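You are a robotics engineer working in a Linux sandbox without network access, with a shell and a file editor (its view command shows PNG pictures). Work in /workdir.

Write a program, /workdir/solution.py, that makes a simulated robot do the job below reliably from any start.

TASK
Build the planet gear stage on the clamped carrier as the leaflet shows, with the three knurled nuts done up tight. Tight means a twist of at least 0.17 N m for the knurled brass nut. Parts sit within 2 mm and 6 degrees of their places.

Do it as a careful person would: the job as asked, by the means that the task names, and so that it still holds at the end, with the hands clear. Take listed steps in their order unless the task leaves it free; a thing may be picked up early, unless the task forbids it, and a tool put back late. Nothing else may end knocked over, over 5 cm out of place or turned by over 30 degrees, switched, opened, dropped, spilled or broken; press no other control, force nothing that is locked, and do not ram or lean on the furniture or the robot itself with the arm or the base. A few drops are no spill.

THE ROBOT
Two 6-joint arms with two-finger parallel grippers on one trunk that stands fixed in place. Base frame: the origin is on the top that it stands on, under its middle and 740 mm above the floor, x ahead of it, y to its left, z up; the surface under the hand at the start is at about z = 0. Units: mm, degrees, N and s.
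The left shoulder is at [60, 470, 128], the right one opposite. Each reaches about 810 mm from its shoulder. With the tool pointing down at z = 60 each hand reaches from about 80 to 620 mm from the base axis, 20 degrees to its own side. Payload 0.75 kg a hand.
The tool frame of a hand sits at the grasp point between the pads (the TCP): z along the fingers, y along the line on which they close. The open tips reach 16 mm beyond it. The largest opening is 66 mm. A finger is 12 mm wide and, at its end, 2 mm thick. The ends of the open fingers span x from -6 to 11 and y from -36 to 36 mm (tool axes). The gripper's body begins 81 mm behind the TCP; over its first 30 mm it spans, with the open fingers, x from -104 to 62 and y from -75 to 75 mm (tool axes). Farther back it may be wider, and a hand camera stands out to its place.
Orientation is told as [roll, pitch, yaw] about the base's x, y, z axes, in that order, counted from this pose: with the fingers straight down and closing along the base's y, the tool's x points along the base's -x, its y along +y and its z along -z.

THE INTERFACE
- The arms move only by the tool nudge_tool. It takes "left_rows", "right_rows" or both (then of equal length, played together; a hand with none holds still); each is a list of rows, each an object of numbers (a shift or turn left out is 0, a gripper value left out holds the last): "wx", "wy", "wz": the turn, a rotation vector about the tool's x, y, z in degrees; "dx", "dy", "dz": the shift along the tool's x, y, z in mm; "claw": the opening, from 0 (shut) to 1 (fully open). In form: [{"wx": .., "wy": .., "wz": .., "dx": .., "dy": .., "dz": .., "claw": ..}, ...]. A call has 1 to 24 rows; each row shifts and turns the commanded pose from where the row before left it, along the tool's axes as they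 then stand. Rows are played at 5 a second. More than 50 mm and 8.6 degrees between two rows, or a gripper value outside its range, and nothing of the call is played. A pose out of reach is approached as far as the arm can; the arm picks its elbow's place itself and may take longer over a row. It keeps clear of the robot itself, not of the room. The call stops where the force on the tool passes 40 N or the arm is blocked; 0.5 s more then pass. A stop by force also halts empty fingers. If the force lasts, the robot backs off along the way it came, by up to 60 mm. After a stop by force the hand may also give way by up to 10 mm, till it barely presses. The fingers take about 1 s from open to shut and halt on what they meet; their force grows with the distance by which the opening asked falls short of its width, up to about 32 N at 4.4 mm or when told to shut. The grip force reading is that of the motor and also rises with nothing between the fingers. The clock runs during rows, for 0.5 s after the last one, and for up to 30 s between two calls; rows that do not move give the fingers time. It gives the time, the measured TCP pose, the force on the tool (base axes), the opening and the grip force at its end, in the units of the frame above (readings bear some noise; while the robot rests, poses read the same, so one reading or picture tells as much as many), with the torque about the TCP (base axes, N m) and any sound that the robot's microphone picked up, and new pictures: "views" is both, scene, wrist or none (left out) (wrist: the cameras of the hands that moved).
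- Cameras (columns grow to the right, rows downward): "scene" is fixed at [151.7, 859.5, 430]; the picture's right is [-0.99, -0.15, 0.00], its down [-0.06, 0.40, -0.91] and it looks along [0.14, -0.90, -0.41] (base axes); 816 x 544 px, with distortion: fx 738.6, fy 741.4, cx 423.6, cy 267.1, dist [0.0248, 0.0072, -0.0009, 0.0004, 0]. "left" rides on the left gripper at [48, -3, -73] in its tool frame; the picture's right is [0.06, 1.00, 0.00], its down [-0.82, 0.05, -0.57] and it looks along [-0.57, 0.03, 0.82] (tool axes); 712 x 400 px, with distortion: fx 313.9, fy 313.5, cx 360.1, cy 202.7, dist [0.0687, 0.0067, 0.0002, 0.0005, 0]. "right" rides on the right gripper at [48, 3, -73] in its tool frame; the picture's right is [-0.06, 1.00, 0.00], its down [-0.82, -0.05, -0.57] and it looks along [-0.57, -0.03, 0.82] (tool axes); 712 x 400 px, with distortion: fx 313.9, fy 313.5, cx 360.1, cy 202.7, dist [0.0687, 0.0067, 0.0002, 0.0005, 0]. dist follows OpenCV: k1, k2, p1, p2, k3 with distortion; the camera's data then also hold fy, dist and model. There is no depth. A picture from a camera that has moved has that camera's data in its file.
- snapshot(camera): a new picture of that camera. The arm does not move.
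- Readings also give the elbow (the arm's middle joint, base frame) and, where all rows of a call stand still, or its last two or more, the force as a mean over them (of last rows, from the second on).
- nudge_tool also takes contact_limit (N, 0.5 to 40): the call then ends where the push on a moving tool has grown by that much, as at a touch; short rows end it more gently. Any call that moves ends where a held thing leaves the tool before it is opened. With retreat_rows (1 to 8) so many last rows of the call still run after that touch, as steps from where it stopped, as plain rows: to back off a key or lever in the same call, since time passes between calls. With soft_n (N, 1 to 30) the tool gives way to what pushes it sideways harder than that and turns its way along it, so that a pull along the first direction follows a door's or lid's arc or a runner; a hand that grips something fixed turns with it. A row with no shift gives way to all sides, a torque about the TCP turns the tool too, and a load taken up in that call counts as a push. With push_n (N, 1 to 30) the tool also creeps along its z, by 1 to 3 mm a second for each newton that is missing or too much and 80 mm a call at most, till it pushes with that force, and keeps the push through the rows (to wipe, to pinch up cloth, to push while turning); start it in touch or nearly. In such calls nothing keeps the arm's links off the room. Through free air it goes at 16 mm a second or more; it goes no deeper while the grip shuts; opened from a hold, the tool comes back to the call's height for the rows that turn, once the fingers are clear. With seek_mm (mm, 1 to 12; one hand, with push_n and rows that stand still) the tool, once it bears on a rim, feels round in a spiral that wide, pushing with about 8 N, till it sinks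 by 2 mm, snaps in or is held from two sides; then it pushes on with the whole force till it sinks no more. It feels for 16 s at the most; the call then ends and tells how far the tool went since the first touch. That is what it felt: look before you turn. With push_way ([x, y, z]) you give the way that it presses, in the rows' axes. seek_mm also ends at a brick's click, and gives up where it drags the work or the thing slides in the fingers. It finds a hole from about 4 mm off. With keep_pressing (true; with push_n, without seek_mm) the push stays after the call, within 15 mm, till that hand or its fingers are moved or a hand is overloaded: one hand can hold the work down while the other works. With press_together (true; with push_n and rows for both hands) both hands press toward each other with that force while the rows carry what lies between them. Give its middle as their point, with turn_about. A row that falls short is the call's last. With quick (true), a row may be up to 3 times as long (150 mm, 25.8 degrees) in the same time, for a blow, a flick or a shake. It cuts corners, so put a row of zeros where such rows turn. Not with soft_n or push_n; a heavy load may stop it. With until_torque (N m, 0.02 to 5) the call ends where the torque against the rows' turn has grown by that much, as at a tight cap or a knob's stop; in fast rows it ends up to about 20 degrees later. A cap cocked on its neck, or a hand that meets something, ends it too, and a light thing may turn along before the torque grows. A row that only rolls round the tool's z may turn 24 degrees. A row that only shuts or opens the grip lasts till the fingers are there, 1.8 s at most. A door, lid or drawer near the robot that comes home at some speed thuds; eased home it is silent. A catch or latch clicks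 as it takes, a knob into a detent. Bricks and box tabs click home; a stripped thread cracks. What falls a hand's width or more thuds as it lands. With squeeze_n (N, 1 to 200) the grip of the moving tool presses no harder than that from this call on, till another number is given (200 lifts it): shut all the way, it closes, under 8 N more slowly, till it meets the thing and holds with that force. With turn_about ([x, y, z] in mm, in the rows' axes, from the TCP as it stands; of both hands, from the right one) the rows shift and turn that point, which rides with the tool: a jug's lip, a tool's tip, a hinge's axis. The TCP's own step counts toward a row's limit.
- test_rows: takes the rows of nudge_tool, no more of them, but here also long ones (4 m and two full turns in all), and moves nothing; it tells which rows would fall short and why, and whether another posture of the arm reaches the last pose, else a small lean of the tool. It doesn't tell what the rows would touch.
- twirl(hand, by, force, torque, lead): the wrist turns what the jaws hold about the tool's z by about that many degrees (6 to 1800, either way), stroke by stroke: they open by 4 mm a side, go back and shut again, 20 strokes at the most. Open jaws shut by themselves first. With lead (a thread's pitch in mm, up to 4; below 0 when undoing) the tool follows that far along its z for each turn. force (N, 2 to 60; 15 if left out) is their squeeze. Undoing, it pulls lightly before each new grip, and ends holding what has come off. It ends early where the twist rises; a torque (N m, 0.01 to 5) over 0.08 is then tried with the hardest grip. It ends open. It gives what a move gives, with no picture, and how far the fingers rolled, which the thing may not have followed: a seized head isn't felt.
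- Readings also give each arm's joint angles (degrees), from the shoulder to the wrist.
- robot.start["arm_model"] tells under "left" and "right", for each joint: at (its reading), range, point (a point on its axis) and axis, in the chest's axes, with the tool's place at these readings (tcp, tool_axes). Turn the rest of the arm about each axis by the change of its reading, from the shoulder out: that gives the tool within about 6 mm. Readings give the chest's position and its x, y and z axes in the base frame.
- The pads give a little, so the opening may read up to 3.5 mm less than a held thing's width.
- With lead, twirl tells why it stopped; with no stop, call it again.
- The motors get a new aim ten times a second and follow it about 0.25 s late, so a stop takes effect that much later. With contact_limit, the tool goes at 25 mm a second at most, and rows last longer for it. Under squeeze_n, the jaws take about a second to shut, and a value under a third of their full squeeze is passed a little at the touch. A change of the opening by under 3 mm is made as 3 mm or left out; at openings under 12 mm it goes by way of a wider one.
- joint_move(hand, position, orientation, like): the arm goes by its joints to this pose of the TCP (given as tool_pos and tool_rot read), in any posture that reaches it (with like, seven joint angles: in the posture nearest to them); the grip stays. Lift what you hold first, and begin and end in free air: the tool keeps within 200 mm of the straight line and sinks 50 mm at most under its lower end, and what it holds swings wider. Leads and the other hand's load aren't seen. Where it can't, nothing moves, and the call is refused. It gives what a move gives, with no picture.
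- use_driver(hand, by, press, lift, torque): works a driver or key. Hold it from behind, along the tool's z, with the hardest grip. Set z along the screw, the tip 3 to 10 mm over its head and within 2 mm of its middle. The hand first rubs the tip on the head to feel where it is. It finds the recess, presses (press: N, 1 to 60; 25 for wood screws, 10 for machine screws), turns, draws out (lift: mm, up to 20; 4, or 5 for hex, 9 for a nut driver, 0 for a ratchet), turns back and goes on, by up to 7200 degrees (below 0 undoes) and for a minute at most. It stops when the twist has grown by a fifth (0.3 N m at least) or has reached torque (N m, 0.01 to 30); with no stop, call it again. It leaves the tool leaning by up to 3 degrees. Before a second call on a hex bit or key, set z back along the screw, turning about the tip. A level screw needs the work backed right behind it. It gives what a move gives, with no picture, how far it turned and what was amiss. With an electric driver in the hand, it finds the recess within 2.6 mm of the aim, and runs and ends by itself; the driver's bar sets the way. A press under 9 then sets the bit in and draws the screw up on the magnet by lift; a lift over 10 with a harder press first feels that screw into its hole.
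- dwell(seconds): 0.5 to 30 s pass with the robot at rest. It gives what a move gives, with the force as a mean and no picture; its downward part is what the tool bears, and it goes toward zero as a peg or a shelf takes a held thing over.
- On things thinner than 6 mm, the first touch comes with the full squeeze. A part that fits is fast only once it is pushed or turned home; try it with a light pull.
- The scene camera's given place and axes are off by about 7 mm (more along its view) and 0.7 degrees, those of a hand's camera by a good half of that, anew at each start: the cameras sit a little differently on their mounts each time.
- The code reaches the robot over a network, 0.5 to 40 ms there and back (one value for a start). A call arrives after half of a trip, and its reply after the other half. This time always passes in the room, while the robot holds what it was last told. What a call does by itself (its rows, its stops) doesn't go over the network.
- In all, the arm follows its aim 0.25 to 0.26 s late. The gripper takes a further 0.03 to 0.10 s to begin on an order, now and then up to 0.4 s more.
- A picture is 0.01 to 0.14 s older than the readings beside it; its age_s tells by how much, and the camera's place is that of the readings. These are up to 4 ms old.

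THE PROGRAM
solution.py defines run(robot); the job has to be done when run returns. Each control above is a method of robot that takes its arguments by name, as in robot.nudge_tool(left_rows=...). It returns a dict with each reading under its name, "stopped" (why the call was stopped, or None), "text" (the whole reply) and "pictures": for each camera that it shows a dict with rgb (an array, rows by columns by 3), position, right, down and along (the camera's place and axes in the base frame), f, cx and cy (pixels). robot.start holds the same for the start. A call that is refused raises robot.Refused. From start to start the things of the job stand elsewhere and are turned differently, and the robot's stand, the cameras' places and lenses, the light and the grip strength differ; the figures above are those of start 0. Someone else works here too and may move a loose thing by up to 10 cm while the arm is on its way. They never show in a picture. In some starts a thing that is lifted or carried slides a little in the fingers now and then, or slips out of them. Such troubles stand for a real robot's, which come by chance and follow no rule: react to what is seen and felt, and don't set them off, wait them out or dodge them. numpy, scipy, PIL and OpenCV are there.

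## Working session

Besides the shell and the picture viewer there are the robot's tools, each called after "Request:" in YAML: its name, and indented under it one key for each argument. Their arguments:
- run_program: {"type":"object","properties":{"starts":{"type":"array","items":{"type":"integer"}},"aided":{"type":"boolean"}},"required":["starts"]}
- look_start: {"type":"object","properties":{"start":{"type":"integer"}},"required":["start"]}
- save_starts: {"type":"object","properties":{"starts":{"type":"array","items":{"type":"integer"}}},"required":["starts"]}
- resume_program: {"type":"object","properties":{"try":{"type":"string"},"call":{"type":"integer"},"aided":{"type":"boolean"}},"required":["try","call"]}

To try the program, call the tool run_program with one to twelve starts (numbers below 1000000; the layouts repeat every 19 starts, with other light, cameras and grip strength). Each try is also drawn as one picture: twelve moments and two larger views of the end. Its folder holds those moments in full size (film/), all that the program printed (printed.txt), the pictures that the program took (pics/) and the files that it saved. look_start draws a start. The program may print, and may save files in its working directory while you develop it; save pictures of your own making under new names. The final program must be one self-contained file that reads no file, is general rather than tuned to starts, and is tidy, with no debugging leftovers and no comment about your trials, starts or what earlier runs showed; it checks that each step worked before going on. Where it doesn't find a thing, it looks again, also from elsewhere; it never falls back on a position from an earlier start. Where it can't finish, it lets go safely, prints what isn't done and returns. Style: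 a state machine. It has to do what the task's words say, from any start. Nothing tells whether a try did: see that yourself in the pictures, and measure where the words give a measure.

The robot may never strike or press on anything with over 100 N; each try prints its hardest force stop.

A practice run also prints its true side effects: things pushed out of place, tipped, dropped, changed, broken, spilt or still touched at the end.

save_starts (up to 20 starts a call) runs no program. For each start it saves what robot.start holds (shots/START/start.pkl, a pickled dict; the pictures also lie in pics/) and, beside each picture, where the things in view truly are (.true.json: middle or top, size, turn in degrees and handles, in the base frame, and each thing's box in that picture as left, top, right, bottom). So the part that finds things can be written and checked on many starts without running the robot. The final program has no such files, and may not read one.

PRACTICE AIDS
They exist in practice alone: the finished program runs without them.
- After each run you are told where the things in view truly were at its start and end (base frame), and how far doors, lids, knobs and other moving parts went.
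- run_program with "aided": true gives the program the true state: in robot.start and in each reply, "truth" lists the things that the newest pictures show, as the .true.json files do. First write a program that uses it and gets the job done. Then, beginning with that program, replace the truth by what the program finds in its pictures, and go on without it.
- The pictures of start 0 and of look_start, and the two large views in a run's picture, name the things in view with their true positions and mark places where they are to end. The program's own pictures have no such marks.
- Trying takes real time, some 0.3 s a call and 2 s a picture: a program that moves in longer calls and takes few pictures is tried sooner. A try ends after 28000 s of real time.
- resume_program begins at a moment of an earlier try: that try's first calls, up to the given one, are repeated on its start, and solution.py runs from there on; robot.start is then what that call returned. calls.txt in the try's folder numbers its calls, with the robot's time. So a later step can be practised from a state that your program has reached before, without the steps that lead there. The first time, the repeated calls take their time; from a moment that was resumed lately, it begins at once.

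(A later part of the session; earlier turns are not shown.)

```bash
cd /workdir; cat src/00_head.py src/10_geometry.py src/20_edges.py
```

```text
"""Builds the planet gear stage on the clamped carrier."""

from dataclasses import dataclass
from functools import cached_property

import cv2
import numpy as np
from scipy.spatial.transform import Rotation

# ---------------------------------------------------------------- geometry (mm, degrees)

UP = np.array([0.0, 0.0, 1.0])
TOOL_DOWN = np.diag([-1.0, 1.0, -1.0])


def rot(vector):
    """Rotation matrix of a rotation vector."""
    return cv2.Rodrigues(np.radians(np.asarray(vector, float)))[0]


def rotvec(matrix):
    """Rotation vector of a rotation matrix or a pose."""
    return Rotation.from_matrix(matrix[:3, :3]).as_rotvec(degrees=True)


def pose(rotation=None, position=(0, 0, 0)):
    out = np.eye(4)
    if rotation is not None:
        out[:3, :3] = rotation
    out[:3, 3] = position
    return out


def upright(x, y, z=0.0, yaw=0.0):
    return pose(rot([0, 0, yaw]), [x, y, z])


def shifted(frame, by):
    return pose(frame[:3, :3], frame[:3, 3] + by)


def stepped(frame, step):
    """The pose after a shift and a turn about its own origin, both in the outer axes."""
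    return pose(rot(step[3:]) @ frame[:3, :3], frame[:3, 3] + step[:3])


def step_between(a, b):
    """The step that takes pose a to pose b."""
    return np.r_[b[:3, 3] - a[:3, 3], rotvec(b[:3, :3] @ a[:3, :3].T)]


def inverse(frame):
    return pose(frame[:3, :3].T, -frame[:3, :3].T @ frame[:3, 3])


def apply(frame, points):
    return np.asarray(points, float) @ frame[:3, :3].T + frame[:3, 3]


def polar(radius, angle):
    return radius * np.array([np.cos(np.radians(angle)), np.sin(np.radians(angle))])


def bearing_of(vector):
    return np.degrees(np.arctan2(vector[1], vector[0]))


def yaw_of(frame):
    return bearing_of(frame[:2, 0])


def tilt_of(frame):
    return np.degrees(np.arccos(np.clip(frame[2, 2], -1, 1)))


def wrap(angle, period=360.0):
    return (angle + period / 2) % period - period / 2


def norm(vector):
    return float(np.linalg.norm(vector))


def unit(vectors):
    return vectors / (np.linalg.norm(vectors, axis=-1, keepdims=True) + 1e-12)


# ---------------------------------------------------------------- pictures and edge fitting

class Shape:
    """Edges of a thing in its own frame, and the upright tubes that make it opaque.

    rims: (x, y, radius, z, arc, weight), where arc says which half shows as an edge.
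    sides: (x, y, radius, z0, z1, weight), the outlines of upright cylinders.
    lines: (from, to, facing, weight), seen only from the side that facing points to.
    tubes: (x, y, inner radius, outer radius, z0, z1).
    """

    ALL, NEAR, FAR = 0, 1, -1

    def __init__(self, rims=(), sides=(), lines=(), tubes=()):
        self.rims, self.sides, self.lines = list(rims), list(sides), list(lines)
        self.tubes = np.array(list(tubes), float).reshape(-1, 6)

    def moved(self, x, y, z, yaw=0.0):
        frame = upright(x, y, z, yaw)

        def xy(item):
            return tuple(apply(frame, [item[0], item[1], 0])[:2])

        return Shape([(*xy(r), r[2], r[3] + z, *r[4:]) for r in self.rims],
                     [(*xy(s), s[2], s[3] + z, s[4] + z, s[5]) for s in self.sides],
                     [(apply(frame, a), apply(frame, b), frame[:3, :3] @ n, w) for a, b, n, w in self.lines],
                     [(*xy(t), t[2], t[3], t[4] + z, t[5] + z) for t in self.tubes])

    def __add__(self, other):
        return Shape(self.rims + other.rims, self.sides + other.sides, self.lines + other.lines,
                     np.vstack([self.tubes, other.tubes]))

    def samples(self, eye, spacing):
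        """Points, tangents and weights along the edges, for a camera at eye."""
        out = []
        for x, y, radius, z, arc, weight in self.rims:
            angles = np.linspace(0, 2 * np.pi, max(12, int(6.3 * radius / spacing)), endpoint=False)
            outward = np.c_[np.cos(angles), np.sin(angles), 0 * angles]
            if arc:
                outward = outward[arc * outward[:, :2] @ unit(eye[:2] - (x, y)) > -0.1]
            out.append((outward * radius + (x, y, z), np.cross(UP, outward), weight))
        lines = [(a, b, weight) for a, b, facing, weight in self.lines if np.dot(facing, eye - a) >= 0]
        for x, y, radius, z0, z1, weight in self.sides:
            away = eye[:2] - (x, y)
            if norm(away) > 1.2 * radius:
                half = np.degrees(np.arccos(radius / norm(away)))
                for sign in (-1, 1):
                    foot = polar(radius, bearing_of(away) + sign * half) + (x, y)
                    lines.append(((*foot, z0), (*foot, z1), weight))
        for a, b, weight in lines:
            along = np.subtract(b, a)
            count = max(2, int(norm(along) / spacing))
            shares = (np.arange(count)[:, None] + 0.5) / count
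            out.append((a + shares * along, np.tile(unit(along), (count, 1)), weight))
        return (np.vstack([o[0] for o in out]), np.vstack([o[1] for o in out]),
                np.concatenate([np.full(len(o[0]), float(o[2])) for o in out]))

    def hides(self, points, eye, margin=-0.25):
        """Which of the points lie behind a tube, grown by margin, for a camera at eye."""
        hidden = np.zeros(len(points), bool)
        ray = eye - points
        rise = np.where(abs(ray[:, 2]) < 1e-6, 1e-6, ray[:, 2])
        flat = (ray[:, :2] ** 2).sum(1) + 1e-9
        for x, y, inner, outer, z0, z1 in self.tubes:
            a, b = (z0 - margin - points[:, 2]) / rise, (z1 + margin - points[:, 2]) / rise
            enter, leave = np.maximum(np.minimum(a, b), 0), np.minimum(np.maximum(a, b), 1)
            start = points[:, :2] - (x, y)
            closest = np.clip(-(start * ray[:, :2]).sum(1) / flat, enter, leave)
            near, first, last = (np.linalg.norm(start + t[:, None] * ray[:, :2], axis=1)
                                 for t in (closest, enter, leave))
            hidden |= (leave > enter) & (near < outer + margin) & (np.maximum(first, last) > inner - margin)
        return hidden


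@dataclass
class Fit:
    pose: np.ndarray
    score: float          # share of the visible edge points that lie on an edge of the picture
    count: int            # number of visible edge points
    info: np.ndarray      # what the edges alone tell about a step of the pose


class View:
    """A picture, the pose of its camera, and the pixels that the fingers leave free."""

    def __init__(self, picture):
        self.rgb = picture['rgb'].astype(np.float32)
        self.focal = np.array([picture['f'], picture.get('fy', picture['f'])])
        self.centre = np.array([picture['cx'], picture['cy']])
        self.dist = np.array(picture.get('dist', np.zeros(5)), float)
        axes = np.array([picture['right'], picture['down'], picture['along']]).T
        self.camera = pose(Rotation.from_matrix(axes).as_matrix(), picture['position'])
        self.free = np.ones(self.rgb.shape[:2], bool)
        self.smooth = cv2.GaussianBlur(self.rgb, (0, 0), 0.7)

    @property
    def eye(self):
        return self.camera[:3, 3]

    def project(self, points):
        local = apply(inverse(self.camera), points)
        flat = local[..., :2] / np.maximum(local[..., 2:], 1.0)
        x, y = flat[..., 0], flat[..., 1]
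        r2 = np.minimum(x * x + y * y, 4.0)
        k1, k2, p1, p2, k3 = self.dist
        gain = 1 + r2 * (k1 + r2 * (k2 + r2 * k3))
        bent = np.stack([x * gain + 2 * p1 * x * y + p2 * (r2 + 2 * x * x),
                         y * gain + 2 * p2 * x * y + p1 * (r2 + 2 * y * y)], -1)
        return bent * self.focal + self.centre

    def rays(self, pixels):
        lens = np.array([[self.focal[0], 0, self.centre[0]], [0, self.focal[1], self.centre[1]], [0, 0, 1]])
        flat = cv2.undistortPoints(np.array(pixels, float).reshape(-1, 1, 2), lens, self.dist).reshape(-1, 2)
        return np.c_[flat, np.ones(len(flat))] @ self.camera[:3, :3].T

    def on_level(self, pixels, z):
        """Where the rays through the pixels meet the level z."""
        rays = self.rays(pixels)
        return self.eye + rays * ((z - self.eye[2]) / np.minimum(rays[:, 2:], -0.05))

    def shows(self, pixels, border=3):
        height, width = self.free.shape
        u, v = np.round(pixels).astype(int).T
        inside = (u >= border) & (u < width - border) & (v >= border) & (v < height - border)
        return inside & self.free[np.clip(v, 0, height - 1), np.clip(u, 0, width - 1)]

    def edges(self, shape, frame, cover=(), pitch=3.0):
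        """The shape's visible edge points, their tangents and weights, about pitch pixels apart.

        cover lists the (shape, pose) pairs of other things that may be in the way.
        """
        eye = apply(inverse(frame), self.eye)
        points, tangents, weights = shape.samples(eye, pitch * norm(eye) / self.focal[0])
        world = apply(frame, points)
        keep = self.shows(self.project(world))
        keep[keep] = ~shape.hides(points[keep], eye)
        for other, other_frame in cover:
            back = inverse(other_frame)
            keep[keep] = ~other.hides(apply(back, world[keep]), apply(back, self.eye), 0.7)
        return points[keep], tangents[keep], weights[keep]

    def normals(self, frame, points, tangents):
        """The pixels of edge points and the edges' normals there."""
        pixels = self.project(apply(frame, points))
        along = unit(self.project(apply(frame, points + 0.1 * tangents)) - pixels)
        return pixels, along[:, ::-1] * (1, -1)

    def nearest_edges(self, pixels, normals, reach):
        """Offset along each normal to the likeliest edge within reach, and that edge's contrast."""
        offsets = np.arange(-np.ceil(reach) - 1, np.ceil(reach) + 1.1, 0.5)
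        grid = (pixels[:, None] + offsets[:, None] * normals[:, None]).astype(np.float32)
        aside = (0.8 * normals[:, None, ::-1] * (1, -1)).astype(np.float32)
        profile = sum(cv2.remap(self.smooth, grid + side * aside, None, cv2.INTER_CUBIC,
                                borderMode=cv2.BORDER_REPLICATE) for side in (-1, 1)) / 2
        slope = np.linalg.norm(profile[:, 2:] - profile[:, :-2], axis=2)
        before, here, after = slope[:, :-2], slope[:, 1:-1], slope[:, 2:]
        contrast = here / (profile[:, 2:-2].mean(2) + 40)
        merit = np.sqrt(contrast) * np.exp(-(offsets[2:-2] / reach) ** 2) * (here >= before) * (here > after)
        at = np.arange(len(pixels)), merit.argmax(1)
        fine = 0.25 * (before[at] - after[at]) / np.minimum(before[at] - 2 * here[at] + after[at], -1e-6)
        return offsets[2:-2][at[1]] + np.clip(fine, -0.25, 0.25), contrast[at] * (merit[at] > 0)

    def match(self, frame, points, tangents, weights, reach):
        """Offsets to the picture's edges, their robust weights, and their rates of change with a step."""
        pixels, normals = self.normals(frame, points, tangents)
        offsets, contrast = self.nearest_edges(pixels, normals, reach)
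        trust = weights * np.clip(contrast / 0.08 - 0.25, 0, 1) / (1 + (offsets / (0.4 * reach)) ** 2) ** 2
        world = apply(frame, points)
        shift = np.stack([((self.project(world + 0.1 * axis) - pixels) * normals).sum(1) * 10
                          for axis in np.eye(3)], 1)
        return offsets, trust, np.c_[shift, np.radians(np.cross(world - frame[:3, 3], shift))]

    def fit(self, shape, frame, spread, cover=(), reaches=(4, 3, 2, 1.5, 1.5), prior=None):
        """Pose of the shape that lays its edges on the picture's, starting at frame.

        spread gives how far the pose may lie from the prior (frame, if left out): six standard
        deviations or their covariance.
        """
        prior = frame if prior is None else prior
        spread = np.asarray(spread, float)
        stiffness = np.linalg.inv(spread if spread.ndim == 2 else np.diag(spread ** 2))
        for reach in reaches:
            points, tangents, weights = self.edges(shape, frame, cover)
            if len(points) < 8:
                return Fit(frame, 0.0, len(points), np.zeros((6, 6)))
            for _ in range(2):
                offsets, trust, rates = self.match(frame, points, tangents, weights, reach)
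                weighted = rates.T * trust * (1.5 / reach) ** 2
                info = weighted @ rates
                pull = weighted @ offsets + stiffness @ step_between(frame, prior)
                frame = stepped(frame, np.linalg.solve(info + stiffness, pull))
        return Fit(frame, float(trust.sum() / weights.sum()), len(points), info)

    def find(self, shape, frame, spread, cover=()):
        """Like fit, for a shape that may lie many pixels from where frame puts it."""
        sight = unit(frame[:3, 3] - self.eye)
        deep = np.sqrt(sight @ spread[:3, :3] @ sight)
        radius = 2 + 3 * np.sqrt(np.linalg.eigvalsh(spread[:3, :3])[-1])
        starts = [self.search(shape, shifted(frame, depth * sight), radius, cover)
                  for depth in ((-1.3 * deep, 0, 1.3 * deep) if deep > 4 else (0,))]
        if abs(self.project(starts[0][:3, 3]) - self.project(frame[:3, 3])).max() > 2:
            starts.append(frame)
        reaches = (9, 7, 5, 4, 3, 2, 2) if radius > 12 else (5, 3, 2, 2)
        return max((self.fit(shape, start, spread, cover, reaches, frame) for start in starts),
                   key=lambda fit: fit.score)

    def search(self, shape, frame, radius, cover=()):
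        """The frame, shifted across the line of sight by up to radius mm to where its edges fit best."""
        points, tangents, weights = self.edges(shape, frame, cover, pitch=4.0)
        if len(points) < 8:
            return frame
        middle = apply(frame, points.mean(0))
        depth = (middle - self.eye) @ self.camera[:3, 2]
        span = int(np.ceil(radius * self.focal[0] / depth))
        pixels, normals = self.normals(frame, points, tangents)
        ways = np.round(bearing_of(normals.T) / 22.5).astype(int) % 8
        maps = np.pad(self.edge_maps, ((0, 0), (span, span), (span, span)), constant_values=0.15)
        votes = np.zeros((2 * span + 1, 2 * span + 1), np.float32)
        for (u, v), way, weight in zip(np.round(pixels).astype(int), ways, weights):
            votes += weight * maps[way, v:v + 2 * span + 1, u:u + 2 * span + 1]
        best = np.array(np.unravel_index(votes.argmax(), votes.shape))[::-1] - span
        return shifted(frame, self.eye + depth * self.rays(self.project(middle) + best)[0] - middle)

    @cached_property
    def edge_maps(self):
        """For eight directions, how clearly each pixel lies on an edge across that direction."""
        image = cv2.GaussianBlur(self.rgb, (0, 0), 1.2)
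        light = image.mean(2, keepdims=True) + 40
        gx, gy = (cv2.Sobel(image, -1, *order, scale=0.125) / light for order in ((1, 0), (0, 1)))
        xx, xy, yy = (gx * gx).sum(2), (gx * gy).sum(2), (gy * gy).sum(2)
        total = xx + yy + 1e-9
        strength = np.clip(np.sqrt(total) / 0.08 - 0.15, 0, 1)
        maps = []
        for way in range(8):
            c, s = polar(1, 22.5 * way).astype(np.float32)
            maps.append(np.where(self.free, strength * ((c * c * xx + 2 * c * s * xy + s * s * yy) / total) ** 3, 0.15))
        return np.array(maps, np.float32)

    @cached_property
    def tint(self):
        """Redness, blueness and brightness (logarithms), each counted from the green table's."""
        logs = np.log(cv2.GaussianBlur(self.rgb, (0, 0), 1.0) + 4)
        tint = np.dstack([logs[..., 0] - logs[..., 1], logs[..., 2] - logs[..., 1], logs[..., 1]])
        table = (tint[..., 0] < -0.18) & (tint[..., 1] < -0.04) & (tint[..., 2] > 4.1)
        return tint - np.median(tint[table] if table.sum() > 500 else tint.reshape(-1, 3), axis=0)
```

```bash
cd /workdir; cat src/30_fingers.py src/40_shapes.py src/50_kinematics.py src/60_arm.py
```

```text
# ---------------------------------------------------------------- the fingers (tool axes)

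FULL_OPENING = 66.0
TIP = 16.0                                  # how far the fingertips reach beyond the TCP
TIP_FRONT, TIP_BACK = 8.4, -1.45            # where a fingertip's end lies along x
FRONT_EDGE = np.array([0.201, 0.436, -1.0])
BACK_EDGE = np.array([-0.362, 0.101, -1.0])


def finger_corners(opening):
    """Outer front, inner front and inner back corner of the fingertip on the +y side."""
    y = opening / 2 - 0.04
    return np.array([[TIP_FRONT, y + 1.96, TIP], [TIP_FRONT, y, TIP], [TIP_BACK, y, TIP]])


def finger_shape(opening):
    outer, front, back = finger_corners(opening)
    edges = [(front - (1, 0, 0), back + (1, 0, 0), 2), (back + 2 * BACK_EDGE, back + 38 * BACK_EDGE, 1),
             (outer + 2 * FRONT_EDGE, outer + 36 * FRONT_EDGE, 1)]
    return Shape(lines=[(a * (1, side, 1), b * (1, side, 1), np.zeros(3), weight)
                        for side in (-1, 1) for a, b, weight in edges])


def blank_fingers(view, tool, opening):
    """Marks the pixels of the view that the fingers cover."""
    outer, front, back = finger_corners(opening)
    root = outer + 43 * FRONT_EDGE
    outline = np.vstack([np.linspace(root + (0, 75, 0), root, 6), np.linspace(root, outer, 6), [front],
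                         np.linspace(back, back + 75 * BACK_EDGE, 8)])
    covered = np.zeros(view.free.shape, np.uint8)
    for side in (-1, 1):
        pixels = view.project(apply(tool, outline * (1, side, 1)))
        pixels = np.vstack([pixels, [pixels[-1, 0], 1000], [pixels[0, 0], 1000]])
        cv2.fillPoly(covered, [np.round(pixels).astype(np.int32)], 1)
    view.free &= cv2.dilate(covered, np.ones((7, 7), np.uint8)) == 0


def camera_mount(view, tool, opening):
    """The camera's true pose in the tool's axes, from the fingers in its picture, and the fit's score."""
    shape = finger_shape(opening)
    fits = [view.fit(shape, view.search(shape, shifted(tool, depth * view.camera[:3, 2]), 14),
                     [5, 5, 5, 0.25, 0.25, 0.25], reaches=(6, 4, 3, 2, 1.5, 1.5), prior=tool)
            for depth in np.arange(-18, 19, 3)]
    best = max(fits, key=lambda fit: fit.score)
    return inverse(best.pose) @ view.camera, best.score


# ---------------------------------------------------------------- the carrier and the parts

DISC = 22.0                                   # height of the carrier's disc over the table
PIN_ANGLES, PIN_CIRCLE = (0, 120, 240), 27.0
STUD_ANGLES, STUD_CIRCLE = (60, 180, 300), 28.95
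ALL, NEAR, FAR = Shape.ALL, Shape.NEAR, Shape.FAR


def carrier_shape():
    """The carrier, about the point of the table under its middle; x points at a pin's hole."""
    rims = [(0, 0, 57.25, DISC, ALL, 1), (0, 0, 5.28, DISC - 0.6, ALL, 1.5)]
    sides, lines, tubes = [], [], [(0, 0, 0, 56.5, 8, DISC - 1)]
    for pin, stud in zip(PIN_ANGLES, STUD_ANGLES):
        rims.append((*polar(PIN_CIRCLE, pin), 5.25, DISC - 0.6, ALL, 1.5))
        x, y = polar(STUD_CIRCLE, stud)
        rims += [(x, y, 5.85, DISC, NEAR, 0.7), (x, y, 6.0, DISC + 19.5, ALL, 0.5), (x, y, 2.85, DISC + 38.8, FAR, 0.5)]
        sides += [(x, y, 5.85, DISC + 1, DISC + 18, 0.7), (x, y, 3.0, DISC + 21, DISC + 38, 0.7)]
        tubes += [(x, y, 0, 5.8, DISC, DISC + 19.5), (x, y, 0, 2.85, DISC, DISC + 38.8)]
    for a in (-1, 1):
        lines.append(((62.9 * a, -82, 8.2), (62.9 * a, 82, 8.2), (-a, 0, 0), 0.7))
        tubes += [(0, a * y, 0, 12, 8, 20) for y in (60, 72, 80)]
        for b in (-1, 1):
            lines.append(((14 * b, 90.6 * a, 8.2), (55 * b, 90.6 * a, 8.2), (0, -a, 0), 0.7))
            rims += [(51.7 * a, 79.6 * b, 4.3, 11.6, FAR, 0.7), (51.7 * a, 79.6 * b, 4.3, 8.4, NEAR, 0.7)]
    return Shape(rims, sides, lines, tubes)


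CARRIER = carrier_shape()


def turned(rims, sides, tubes):
    """A shape made of circles, cylinders and tubes about one axis."""
    return Shape([(0, 0, *rim) for rim in rims], [(0, 0, *side) for side in sides], (),
                 [(0, 0, *tube) for tube in tubes])


@dataclass(frozen=True, eq=False)
class Kind:
    name: str
    shape: Shape
    height: float
    radius: float
    width: float        # between the fingers that hold it
    hold: float         # how far below its top the fingertips go
    period: float = 0   # the turn after which it looks the same; 0 if it is round


PIN = Kind('pin', turned([(3.8, 39, ALL, 1), (4.96, 37.7, NEAR, 1), (4.92, 0.5, NEAR, 0.7)], [(4.92, 2, 37, 0.7)],
                         [(0, 3.5, 0, 38.5), (0, 4.7, 2, 37)]), 39, 5, 10, 14)
BUSH = Kind('bush', turned([(10.8, 1.6, ALL, 1), (7.42, 1.8, NEAR, 0.5), (6.85, 19, ALL, 0.7), (5.17, 18.9, ALL, 1)],
                           [(7.42, 3, 18, 1)], [(5.5, 7.1, 1, 18.3), (5.5, 10.3, 0, 1.2)]), 19, 11, 15, 10)
PLANET = Kind('planet', turned([(12.58, 16, ALL, 1), (8.37, 16, NEAR, 1), (7.6, 15, FAR, 1), (7.85, 0, FAR, 0.4)], [],
                               [(8.6, 12, 0, 15.7), (8.6, 15, 1, 13)]), 16, 16.7, 33, 10, 24)
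RING = Kind('ring', turned([(53, 18, ALL, 1), (52.9, 0, NEAR, 1), (44.8, 18, FAR, 0.3)], [(53, 1, 17, 1)],
                           [(45.5, 52.5, 0, 17.5), (41, 46, 1, 15)]), 18, 53, 12.5, 9, 360 / 42)
SUN = Kind('sun', turned([(3.75, 54, ALL, 1), (4.96, 52.5, NEAR, 1), (7.0, 38.6, ALL, 1), (9.47, 26.8, ALL, 1),
                          (6.92, 26.8, NEAR, 1)], [(4.96, 40, 52, 0.7), (6.92, 28, 37, 0.7)],
                         [(0, 3.5, 0, 53.5), (0, 4.7, 0, 52), (0, 6.7, 10, 38), (0, 9.2, 10, 26.3), (0, 12, 11, 24)]),
           54, 13.7, 10, 12, 30)
PLATE = Kind('plate', turned([(37.65, 8, ALL, 1), (37.8, 0, NEAR, 0.4), (16.4, 17, ALL, 0.7), (13.4, 16, ALL, 0.7),
                              (16.15, 8, NEAR, 0.7), (7.13, 9, ALL, 1)], [(16.15, 9, 16, 0.7)],
                             [(14, 15.7, 7, 16.5), (7.6, 37.2, 0, 7.6)])
             + Shape([(*polar(PIN_CIRCLE, angle), 5.4, 8, ALL, 1.5) for angle in PIN_ANGLES]
                     + [(*polar(STUD_CIRCLE, angle), 3.6, 8, ALL, 1.5) for angle in STUD_ANGLES]), 17, 38, 32.5, 7, 120)
BEARING = Kind('bearing', turned([(12.93, 8, ALL, 1), (10.63, 8, ALL, 1), (7.58, 8, ALL, 1), (5.22, 8, ALL, 1)],
                                 [(12.95, 0.5, 7, 0.4)], [(5.5, 12.6, 0, 7.7)]), 8, 13, 26, 5)
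NUT = Kind('nut', turned([(11.65, 22, ALL, 1), (3.39, 22, ALL, 1.5), (12.0, 10.8, NEAR, 0.7), (6.9, 0, NEAR, 0.7)],
                         [(12.0, 11.5, 21, 0.7), (6.9, 0.5, 10, 0.7)], [(3.6, 11.4, 11, 21.7), (3.6, 6.6, 0, 11)]),
           22, 12, 24, 9)
KINDS = (PIN, BUSH, PLANET, RING, SUN, PLATE, BEARING, NUT)


# ---------------------------------------------------------------- kinematics and calibration

HANDS = ('left', 'right')
JOINTS = [0, 1, 3, 4, 5, 6]     # waist, shoulder, elbow, forearm roll, wrist pitch, wrist roll
WAIST_LIMIT = 76.0              # beyond it the arm would meet the trunk
HAND_LENGTH = 199.7             # from the wrist to the TCP


class Chain:
    """The kinematics of one arm, for joint angles as its motors read them."""

    def __init__(self, start, hand):
        model = start['arm_model'][hand]
        chest = pose(np.array(start['chest axes']).T, start['chest position'])
        self.zero = np.array(model['at'])[JOINTS]
        self.axes = unit(np.array(model['axis'])[JOINTS]) @ chest[:3, :3].T
        self.points = apply(chest, np.array(model['point'])[JOINTS])
        self.tool = chest @ pose(Rotation.from_matrix(np.array(model['tool_axes']).T).as_matrix(), model['tcp'])
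        self.low, self.high = (np.array(model['range'])[JOINTS] + (6, -6)).T
        self.high[0], self.low[2] = WAIST_LIMIT, 20.0
        self.shoulder = self.points[1]

    def links(self, angles):
        """The tool's pose, and each joint's axis and a point on it."""
        frame, axes, points = np.eye(4), [], []
        for axis, point, turn in zip(self.axes, self.points, angles - self.zero):
            axes.append(frame[:3, :3] @ axis)
            points.append(frame[:3, :3] @ point + frame[:3, 3])
            rotation = rot(axis * turn)
            frame = frame @ pose(rotation, point - rotation @ point)
        return frame @ self.tool, np.array(axes), np.array(points)

    def forward(self, angles):
        return self.links(angles)[0]

    def rates(self, angles, about=None):
        """The tool's step (told about a point, else the TCP) for a degree of each joint."""
        tool, axes, points = self.links(angles)
        about = tool[:3, 3] if about is None else about
        return np.vstack([np.radians(np.cross(axes, about - points)).T, axes.T])

    def load(self, angles):
        """About the torque (N m) that the arm's own weight puts on each joint."""
        tool, axes, points = self.links(angles)
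        wrist = tool[:3, 3] - HAND_LENGTH * tool[:3, 2]
        masses = [(1, 0.8, 0.3 * points[1] + 0.7 * points[2]), (2, 0.73, 0.37 * points[2] + 0.63 * wrist),
                  (5, 0.57, wrist + 92 * tool[:3, 2])]
        return np.array([sum(axes[joint] @ np.cross(at - points[joint], -0.00981 * mass * UP)
                             for last, mass, at in masses if joint <= last) for joint in range(6)])

    def solve(self, target, near=None):
        """Joint angles that give the pose, or None if it's out of reach."""
        if near is None:
            wrist = target[:3, 3] - HAND_LENGTH * target[:3, 2]
            turn = bearing_of(wrist - self.shoulder) - bearing_of(self.points[4] - self.shoulder)
            near = np.array([wrap(self.zero[0] + self.axes[0, 2] * turn), 15, 95, 0, 70, 0])
            near[5] = rotvec(target[:3, :3] @ self.forward(near)[:3, :3].T) @ self.links(near)[1][5]
        angles = np.array(near, float)
        for _ in range(25):
            miss = step_between(self.forward(angles), target)
            if abs(miss).max() < 0.01:
                return angles
            rates = self.rates(angles)
            change = np.linalg.solve(rates.T @ rates + 1e-3 * np.eye(6), rates.T @ miss)
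            angles += change * min(1.0, 25 / abs(change).max())
        return None

    def allows(self, angles):
        return angles is not None and bool(np.all((self.low <= angles) & (angles <= self.high)))


class Calibration:
    """Kalman filter for how far each joint truly stands from its reading, and for where things are.

    Each arm has six offsets and three compliances (shoulder, elbow, wrist pitch). The carrier has a
    place and a turn, and the loose part that is being watched has a place on the table.
    """

    ARM = {'left': slice(0, 9), 'right': slice(9, 18)}
    CARRIER, WATCHED = slice(18, 22), slice(22, 24)
    DRIFT = np.array([0.05, 0.07, 0.1, 0.15, 0.15, 0.1])     # offsets' wander over 30 degrees of travel

    def __init__(self):
        self.state = np.r_[[0, 0.8, 0, 0, 0, 0, -0.11, 0, 0] * 2, np.zeros(6)]
        self.covariance = np.diag(np.r_[[1.5, 1.0, 1.2, 4.0, 1.2, 3.5, 0.06, 0.3, 0.6] * 2, 20, 20, 2, 3, 1, 1] ** 2)

    @property
    def carrier(self):
        return upright(*self.state[self.CARRIER])

    @property
    def table(self):
        return self.state[self.CARRIER][2]

    @property
    def watched(self):
        return upright(*self.state[self.WATCHED], self.table)

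    def watch(self, place, spread):
        self.state[self.WATCHED] = place[:2]
        self.covariance[self.WATCHED, :] = self.covariance[:, self.WATCHED] = 0
        self.covariance[self.WATCHED, self.WATCHED] = spread ** 2 * np.eye(2)

    @staticmethod
    def terms(chain, angles):
        return np.c_[np.eye(6), np.diag(chain.load(angles))[:, [1, 2, 4]]]

    def error(self, hand, chain, angles):
        return self.terms(chain, angles) @ self.state[self.ARM[hand]]

    def travelled(self, hand, change):
        at = np.arange(6) + self.ARM[hand].start
        self.covariance[at, at] += self.DRIFT ** 2 * min(abs(change).max() / 30, 1.5)

    def sensitivity(self, hand, chain, angles, frame, on_carrier):
        """How the seen pose of the carrier, or else of the watched part, changes with the state."""
        rates = np.zeros((6, len(self.state)))
        true_angles = angles + self.error(hand, chain, angles)
        rates[:, self.ARM[hand]] = -chain.rates(true_angles, frame[:3, 3]) @ self.terms(chain, angles)
        rates[2, self.CARRIER.start + 2] = 1
        if on_carrier:
            rates[[0, 1, 5], self.CARRIER.start + np.array([0, 1, 3])] = 1
        else:
            rates[:2, self.WATCHED] = np.eye(2)
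        return rates

    def spread(self, rates, scatter):
        return rates @ self.covariance @ rates.T + np.diag(np.square(scatter))

    def update(self, rates, spread, step, info):
        """Takes in a fit that moved a thing by step from where it was expected within spread."""
        stiffness = np.linalg.inv(spread)
        gain = self.covariance @ rates.T @ stiffness
        self.state = self.state + gain @ step
        self.covariance = self.covariance - gain @ (spread - np.linalg.inv(info + stiffness)) @ gain.T


# ---------------------------------------------------------------- one arm

class Blocked(Exception):
    """A move could not be made, or was stopped on its way."""


class Arm:
    """Moves one hand to true poses and looks through its camera."""

    ROW_SHIFT, ROW_TURN = 40.0, 7.8
    FINE = np.array([0.05, 0.1, 0.1, 0.15, 0.15, 0.2])       # joint errors not worth a move

    def __init__(self, robot, hand, calibration):
        self.robot, self.hand, self.calibration = robot, hand, calibration
        self.chain = Chain(robot.start, hand)
        self.angles = np.array(robot.start[f'{hand}_joint angles'])[JOINTS]
        self.read(robot.start)
        self.resync()
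        self.mount, _ = camera_mount(View(robot.start['pictures'][hand]), self.read_tool, self.opening)

    def read(self, reply):
        angles = np.array(reply[f'{self.hand}_joint angles'])[JOINTS]
        self.calibration.travelled(self.hand, angles - self.angles)
        turn = Rotation.from_euler('xyz', reply[f'{self.hand}_tool_rot'], degrees=True).as_matrix()
        self.read_tool = pose(turn @ TOOL_DOWN, reply[f'{self.hand}_tool_pos'])
        self.angles = angles
        self.opening = reply[f'{self.hand}_opening']
        self.force = np.array(reply[f'{self.hand}_wrist_force'])
        self.picture = reply.get('pictures', {}).get(self.hand)

    def resync(self):
        """After a call that chose its own end, the commanded pose is about the measured one."""
        self.command, self.slack = self.angles.copy(), np.zeros(6)

    @property
    def error(self):
        return self.calibration.error(self.hand, self.chain, self.angles)

    @property
    def tool(self):
        """The tool's true pose."""
        return self.chain.forward(self.angles + self.error) @ inverse(self.chain.forward(self.angles)) @ self.read_tool

    @property
    def friction(self):
        """How far each joint trails its command before it begins to move."""
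        return np.array([0.13, 0.1 + 0.11 * abs(self.chain.load(self.angles)[1]), 0.25, 0.2, 0.25, 0.2])

    def joints_for(self, target, near=None):
        """The readings at which the tool truly has this pose, or None."""
        angles = self.chain.solve(target, near)
        if angles is None:
            return None
        angles = angles - self.calibration.error(self.hand, self.chain, angles - self.error)
        return angles if self.chain.allows(angles) else None

    def nudge(self, rows, **options):
        """Plays rows; gives the reply, and whether the call ran to its end."""
        reply = self.robot.nudge_tool(**{f'{self.hand}_rows': rows}, **options)
        self.read(reply)
        whole = not reply['stopped'] and not any('out of reach' in key for key in reply)
        if not whole or 'push_n' in options:
            self.resync()
        return reply, whole

    def go(self, target, opening=None, look=False, pace=ROW_SHIFT, **options):
        """Moves the TCP along a line to a true pose; pace is the longest step of a row."""
        close = norm(target[:3, 3] - self.tool[:3, 3]) < 5 and norm(step_between(self.tool, target)[3:]) < 5
        goal = self.joints_for(target, self.angles + self.error if close else None)
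        if goal is None:
            raise Blocked(f'the {self.hand} hand cannot reach {np.round(target[:3, 3])}')
        change = goal - self.angles
        change[abs(change) < self.FINE] = 0
        friction, before = self.friction, self.angles
        take_up = (np.sign(change) * friction - self.slack) * (change != 0)
        frame = self.chain.forward(self.command)
        legs = self.legs(self.command + take_up, self.command + take_up + change, pace)
        self.command = self.command + take_up + change
        for leg in legs:
            rows = [self.row(a, b) for a, b in zip([frame] + leg, leg)]
            frame = leg[-1]
            if opening is not None and leg is legs[0]:
                rows[0]['claw'] = float(min(opening / FULL_OPENING, 1))
            views = {'views': 'wrist'} if look and leg is legs[-1] else {}
            reply, whole = self.nudge(rows + [{}] * bool(views), **views, **options)
            if not whole:
                return False
        slack = np.clip(self.slack + take_up + change - (self.angles - before), -friction, friction)
        self.slack = np.where(abs(change) > 2, np.sign(change) * friction, slack)
        return True

    def legs(self, start, end, pace):
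        """The poses of the rows between two sets of joint angles: one eased list for each call."""
        first, last = self.chain.forward(start), self.chain.forward(end)
        inner = min(200.0, *(norm((f[:3, 3] - self.chain.shoulder)[:2]) for f in (first, last)))

        def at(share):
            place = first[:3, 3] + share * (last[:3, 3] - first[:3, 3])
            out = (place - self.chain.shoulder)[:2]
            place[:2] += unit(out) * max(inner - norm(out), 0)
            return pose(self.chain.forward(start + share * (end - start))[:3, :3], place)

        samples = [at(share) for share in np.linspace(0, 1, 13)]
        steps = np.array([step_between(a, b) for a, b in zip(samples, samples[1:])])
        length = 12 * max(np.linalg.norm(steps[:, :3], axis=1).max() / pace,
                          np.linalg.norm(steps[:, 3:], axis=1).max() / self.ROW_TURN)
        calls = int(length // 21) + 1
        for count in range(1, 24):
            speeds = np.minimum(np.minimum(np.arange(1, count + 1), np.arange(count, 0, -1)), 3) / 3
            if speeds.sum() >= length / calls:
                break
        return [[at((call + share) / calls) for share in np.cumsum(speeds) / speeds.sum()] for call in range(calls)]

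    @staticmethod
    def row(a, b):
        step = inverse(a) @ b
        return dict(zip(('dx', 'dy', 'dz', 'wx', 'wy', 'wz'), map(float, np.r_[step[:3, 3], rotvec(step)])))

    def grip(self, opening, **options):
        self.nudge([{'claw': float(min(opening / FULL_OPENING, 1))}], **options)

    def view(self):
        """The picture that came with the last move, or a new one."""
        if self.picture is None:
            self.picture = self.robot.snapshot(camera=self.hand)['pictures'][self.hand]
        view = View(self.picture)
        view.camera = self.tool @ self.mount
        blank_fingers(view, self.tool, self.opening)
        return view

    def sight(self, view, shape, frame, on_carrier, scatter, least, cover=()):
        """Finds the carrier or the watched part in the view; a fit that scores least tunes the calibration."""
        rates = self.calibration.sensitivity(self.hand, self.chain, self.angles, frame, on_carrier)
        spread = self.calibration.spread(rates, scatter)
        fit = view.find(shape, frame, spread, cover)
        if fit.score >= least:
            seen = inverse(view.camera) @ fit.pose
            self.calibration.update(rates, spread, step_between(frame, fit.pose), fit.info)
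            view.camera = self.tool @ self.mount
            fit.pose = view.camera @ seen
        return fit
```

```bash
cd /workdir; cat dev/rec.py dev/e4.py; cat tmp/replay.py
```

```text
import pickle, time, os, sys
np.set_printoptions(precision=1,suppress=True,linewidth=200)
_f=open('out.txt','w') if '/runs/' in os.getcwd() else sys.stdout
class Rec:
    now=None
    def __init__(s,robot,n=0):
        s.r=robot; s.n=n; s.Refused=robot.Refused; s.start=robot.start; s.log=[('start',{},s.strip(robot.start))]; s.t=0; s.t0=time.time(); s.last=dict(robot.start); Rec.now=s
    def strip(s,o): return {**o,'pictures':{a:{x:y for x,y in b.items() if x!='rgb'} for a,b in o.get('pictures',{}).items()}}
    def __getattr__(s,n):
        if n.startswith('__'): raise AttributeError(n)
        def f(**k):
            o=getattr(s.r,n)(**k); s.n+=1; s.log.append((n,k,s.strip(o))); s.t=o.get('t',s.t); s.last.update(o); return o
        return f
    def __reduce__(s): return (_rec,())
    def save(s): pickle.dump(s.log,open('log.pkl','wb'))
def _rec(): return Rec.now
def trace(*a):
    r=Rec.now; _f.write('%d %.0fs '%(r.n,r.t)+' '.join('%.2f'%x if isinstance(x,float) else str(x) for x in a)+'\n'); _f.flush()
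def shot(name,view,items):
    im=(255*(np.clip(view.rgb[...,::-1],0,255)/255)**.75).astype(np.uint8); im=cv2.resize(im,None,fx=2,fy=2,interpolation=cv2.INTER_CUBIC)
    for it in items:
        p,t,w=view.edges(*it)
        if len(p)==0: continue
        off,tr,_=view.match(it[1],p,t,w,2)
        for (u,v),t in zip(view.project(apply(it[1],p))*2+.5,tr/w): cv2.circle(im,(int(u*16),int(v*16)),12,(0,255,0) if t>.4 else (0,0,255),-1,cv2.LINE_AA,4)
    os.makedirs('ov',exist_ok=True); cv2.imwrite('ov/%04d_%s.jpg'%(Rec.now.n,name),im)
NAMES={'planet pin':'pin','flanged bronze bush':'bush','planet gear':'planet','toothed ring gear':'ring','sun gear shaft':'sun','carrier top plate':'plate','sun shaft bearing':'bearing','knurled brass nut':'nut'}
def truth(name,near,within=40):
    T=[t for t in Rec.now.last.get('truth',[]) if NAMES.get(t['name'])==name and norm(np.subtract(t['centre'][:2],near[:2]))<within]
    if not T: return None
    t=min(T,key=lambda t:norm(np.subtract(t['centre'][:2],near[:2]))); return (t['centre'],t['foot_top_z'],t['tilt'],t['yaw'])
import json,glob
SCATTER=[.25,.25,.25,.12,.12,.08]
def grasp(kind,spin,lean,side=1):
    turn=rot([0,0,spin])@TOOL_DOWN@rot([0,lean,0])
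    point=rot([0,0,spin])@[0,side*46.6*(kind is RING),kind.height-kind.hold/2]
    return pose(turn,point-turn@[0 if kind is NUT else 3,0,TIP-kind.hold/2])
def reachable(arm,target):
    out=(target[:3,3]-arm.chain.shoulder)*(1,1,0); axis=unit(np.cross(out,UP))
    for a in range(0,40,2):
        t=pose(rot(axis*a)@target[:3,:3],target[:3,3]); q=arm.joints_for(t)
        if q is not None and q[2]>30: return t
    return target
class X:
    def __init__(s,r):
        s.r=r; s.cal=Calibration(); s.arms={h:Arm(r,h,s.cal) for h in HANDS}; s.built=[]; s.held=None
    def park(s,a):
        a.go(pose(TOOL_DOWN,[a.tool[0,3],a.tool[1,3],max(a.tool[2,3],150)])) if a.tool[2,3]<100 else None
        sg=1 if a.hand=='left' else -1
        a.go(pose(rot([0,0,-sg*20])@TOOL_DOWN,a.chain.shoulder*(1,1,0)+[250,-sg*60,200]),opening=66)
    def shape(s):
        sh=CARRIER
        for k,p in s.built: sh=sh+k.shape.moved(*p)
        return sh
    def see_carrier(s,a,v):
        cover=[(s.kind.shape,a.tool@s.held)] if s.held is not None else []
        e=inverse(v.camera)@s.cal.carrier; f=a.sight(v,s.shape(),s.cal.carrier,True,SCATTER,.3,cover)
        trace('carrier %.2f n%d'%(f.score,f.count),step_between(v.camera@e,f.pose)); return f
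    def see_part(s,a,v,k):
        fr=s.cal.watched@upright(0,0,0,s.yaw); f=a.sight(v,k.shape,fr,False,[.3,.3,.8,1,1,3 if k is PLATE else .1],.35)
        s.yaw=yaw_of(f.pose) if k is PLATE else s.yaw; fr=s.cal.watched@upright(0,0,0,s.yaw)
        trace('part %.2f'%f.score,f.pose[:3,3],'tilt %.1f'%tilt_of(f.pose),'est',fr[:3,3]); shot('part',v,[(k.shape,f.pose)]); return fr
    def see_held(s,a,v,sp):
        T=a.tool; R=np.kron(np.eye(2),T[:3,:3]); k=s.kind
        off=np.array([0,0,k.height-k.hold/2]); fr=T@s.held@pose(None,off)
        f=v.find(k.shape.moved(*-off),fr,R@np.diag(np.square(sp))@R.T); new=inverse(T)@f.pose@pose(None,-off)
        trace('held %.2f n%d'%(f.score,f.count),step_between(s.held,new),'at',new[:3,3],'axis',np.degrees(new[:2,2]),'open',a.opening)
        if f.score>.3: s.held=new
    def plan(s,k,at,seat):
        best=None
        for h,a in s.arms.items():
            def cost(T):
                q=a.joints_for(T); return 1e3 if q is None else abs(q[5])/120+max(0,45-q[2])/12+max(0,q[0]-72)/4
            for lean in (0,) if k is NUT else (0,8,16,24,32,-8,-16,-24,-32):
                if best and best[0]<abs(lean)/8: continue
                for spin in range(0,360,15):
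                    g=grasp(k,spin,lean); c=cost(at@g)+abs(lean)/8
                    if c>100 or (best and c>best[0]): continue
                    for turn in range(0,360,120 if k is PLATE else 15):
                        S=s.cal.carrier@upright(*seat[:3],turn); T=S@g; d=0
                        rad=abs(wrap(bearing_of(T[:2,1])-bearing_of(seat),180))
                        if k in (BUSH,PLANET): d=max(0,rad-20)/8
                        if k is RING: d=abs(abs(wrap(bearing_of(T[:2,3]-S[:2,3]),120))-33)/3
                        if best and c+d>best[0]: continue
                        d+=cost(T)
                        if best is None or c+d<best[0]: best=(c+d,a,g,turn,spin,lean)
        trace('plan',k.name,best[0],best[1].hand,best[3:]); return best[1:4] if best[0]<100 else None
    def do(s,k,xy,seat,entry,yaw=0):
        s.kind=k; s.yaw=yaw; p=s.plan(k,upright(*xy,s.cal.table,yaw),seat)
        if p is None: return False
        a,g,turn=p
        for b in s.arms.values():
            if b is not a and norm(b.tool[:2,3]-b.chain.shoulder[:2])>300: s.park(b)
        s.cal.watch(xy,4); part=s.cal.watched@upright(0,0,0,yaw); wide=min(k.width+16,66)
        a.go(reachable(a,shifted(part@g,UP*(120-(part@g)[2,3]))),opening=66,look=True); part=s.see_part(a,a.view(),k)
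        a.go(shifted(part@g,UP*(k.hold+10)),opening=wide+10,look=True); part=s.see_part(a,a.view(),k)
        for i in range(3):
            ok=a.go(part@g,pace=12,look=True); part=s.see_part(a,a.view(),k); e=step_between(inverse(a.tool)@part@g,np.eye(4)); trace('grasp err',e,ok)
            if abs(e[0])<1.5 and abs(e[1])<2 and abs(e[2])<1.5: break
        a.grip(0); s.held=inverse(a.tool)@part; trace('closed',a.opening,s.r.last[a.hand+'_grasp_force'],a.force)
        mid=apply(s.held,[0,0,k.height-k.hold/2])
        if k is not RING: s.held=shifted(s.held,[0,-mid[1],0])
        a.go(reachable(a,shifted(a.tool,UP*(125-a.tool[2,3]))),look=True,pace=25); v=a.view(); s.see_held(a,v,[1.5,.7,1.5,1.5,3,2]); shot('held',v,[(k.shape,a.tool@s.held)])
        def goal(z): return s.cal.carrier@upright(seat[0],seat[1],z,turn)
        def aim(z):
            G=goal(z); now=a.tool@s.held
            return G@inverse(s.held)
        def look(z):
            v=a.view(); f=s.see_carrier(a,v); s.see_held(a,v,[.7,.3,.7,.5,1.5,1]); e=step_between(goal(z),a.tool@s.held); trace('err',e,'F',a.force,truth(k.name,goal(z)[:2,3],15))
            shot('place',v,[(s.shape(),s.cal.carrier,[(k.shape,a.tool@s.held)]),(k.shape,a.tool@s.held,[(s.shape(),s.cal.carrier)])]); return e
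        top=max(DISC+52,entry+12)
        a.go(reachable(a,aim(top)),look=True); look(top)
        if top-entry>25: a.go(reachable(a,aim(entry+14)),look=True,pace=15); look(entry+14)
        for i in range(5):
            ok=a.go(aim(entry+4),look=True,pace=10); e=look(entry+4)
            if norm(e[:2])<.8 and norm(e[3:5])<1: break
        way=a.tool[:3,:3].T@-UP
        o,_=a.nudge([{}]*3,push_n=8,seek_mm=4,push_way=[float(x) for x in way],views='wrist'); trace('SEEK',[l for l in o['text'].split('\n') if not l.startswith(('left_','right_','chest','truth','t:'))][:4]); e=look(seat[2])
        rest=a.tool@s.held
        a.grip(k.width+7); a.go(reachable(a,shifted(a.tool,UP*45)),pace=15); s.held=None; a.go(reachable(a,shifted(a.tool,UP*(125-a.tool[2,3]))),opening=66,look=True)
        v=a.view(); s.see_carrier(a,v); f=v.find(k.shape,goal(seat[2]),np.diag(np.square([1,1,4,2,2,2.])),[(s.shape(),s.cal.carrier)]); trace('PLACED',k.name,'%.2f'%f.score,step_between(goal(seat[2]),f.pose),truth(k.name,goal(0)[:2,3],20))
        shot('done',v,[(k.shape,f.pose,[(s.shape(),s.cal.carrier)])]); s.built.append((k,(*seat,turn))); s.r.save(); return True
def run(robot):
    r=Rec(robot)
    try:
        x=X(r); T={}; st=int(os.getcwd().split('start')[-1])%19
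        for t in r.start['truth']: T.setdefault(NAMES.get(t['name']),[]).append((t['centre'][:2],t['yaw']))
        x.cal.state[18:20]={0:(338,-28),10:(338,-28),13:(333,-24),4:(338,-24),6:(338,-26),9:(345,-25)}[st]
        for a in x.arms.values(): x.park(a)
        for h in ('right','left'):
            a=x.arms[h]; c=x.cal.carrier[:3,3]; out=unit((c-a.chain.shoulder)*(1,1,0))
            for back,z in ((130,200),(50,120)):
                a.go(reachable(a,pose(rot([0,0,bearing_of(out)])@TOOL_DOWN,c-back*out+UP*z)),look=True); x.see_carrier(a,a.view())
            if h=='right': x.park(a)
        trace(x.cal.state)
        for k,z,entry in ((PIN,DISC-8,DISC),(BUSH,DISC,DISC+31),(PLANET,DISC+2,DISC+19)):
            for (xy,yaw),ang in zip(sorted(T[k.name],key=lambda t:t[0][1]),(240,0,120)):
                x.do(k,xy,(*polar(27,ang),z),entry)
    finally:
        r.save(); print(time.time()-r.t0)
import pickle,cv2,os,sys,numpy as np
class Stop(BaseException): pass
class Replay:
    class Refused(Exception): pass
    def __init__(s,run,upto=10**9):
        s.d=f'/workdir/runs/{run}'; s.log=pickle.load(open(s.d+'/log.pkl','rb')); s.n=0; s.upto=upto
        import glob; s.files={}
        for c in ('scene','left','right'):
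            F=sorted(glob.glob(s.d+f'/pics/*_{c}.png'),key=lambda f:int(os.path.basename(f).split('_')[0])); N=[i for i,l in enumerate(s.log) if c in l[2]['pictures']]
            s.files.update({(i,c):f for i,f in zip(N,F)})
        s.start=s.reply(0)
    def reply(s,n):
        o=dict(s.log[n][2]); f=lambda c:s.files[n,c]
        o['pictures']={c:{**p,'rgb':cv2.imread(f(c))[...,::-1].copy()} for c,p in o['pictures'].items()}; return o
    def __getattr__(s,name):
        if name.startswith('__'): raise AttributeError(name)
        def f(**k):
            s.n+=1
            if s.n>=len(s.log) or s.n>s.upto: raise Stop()
            if s.log[s.n][0]!=name: print('replay differs at',s.n,name,s.log[s.n][0]); raise Stop()
            return s.reply(s.n)
        return f
def module(path):
    import types; m=types.ModuleType('sol'); sys.modules['sol']=m; exec(compile(open(path).read(),path,'exec'),m.__dict__); return m
```

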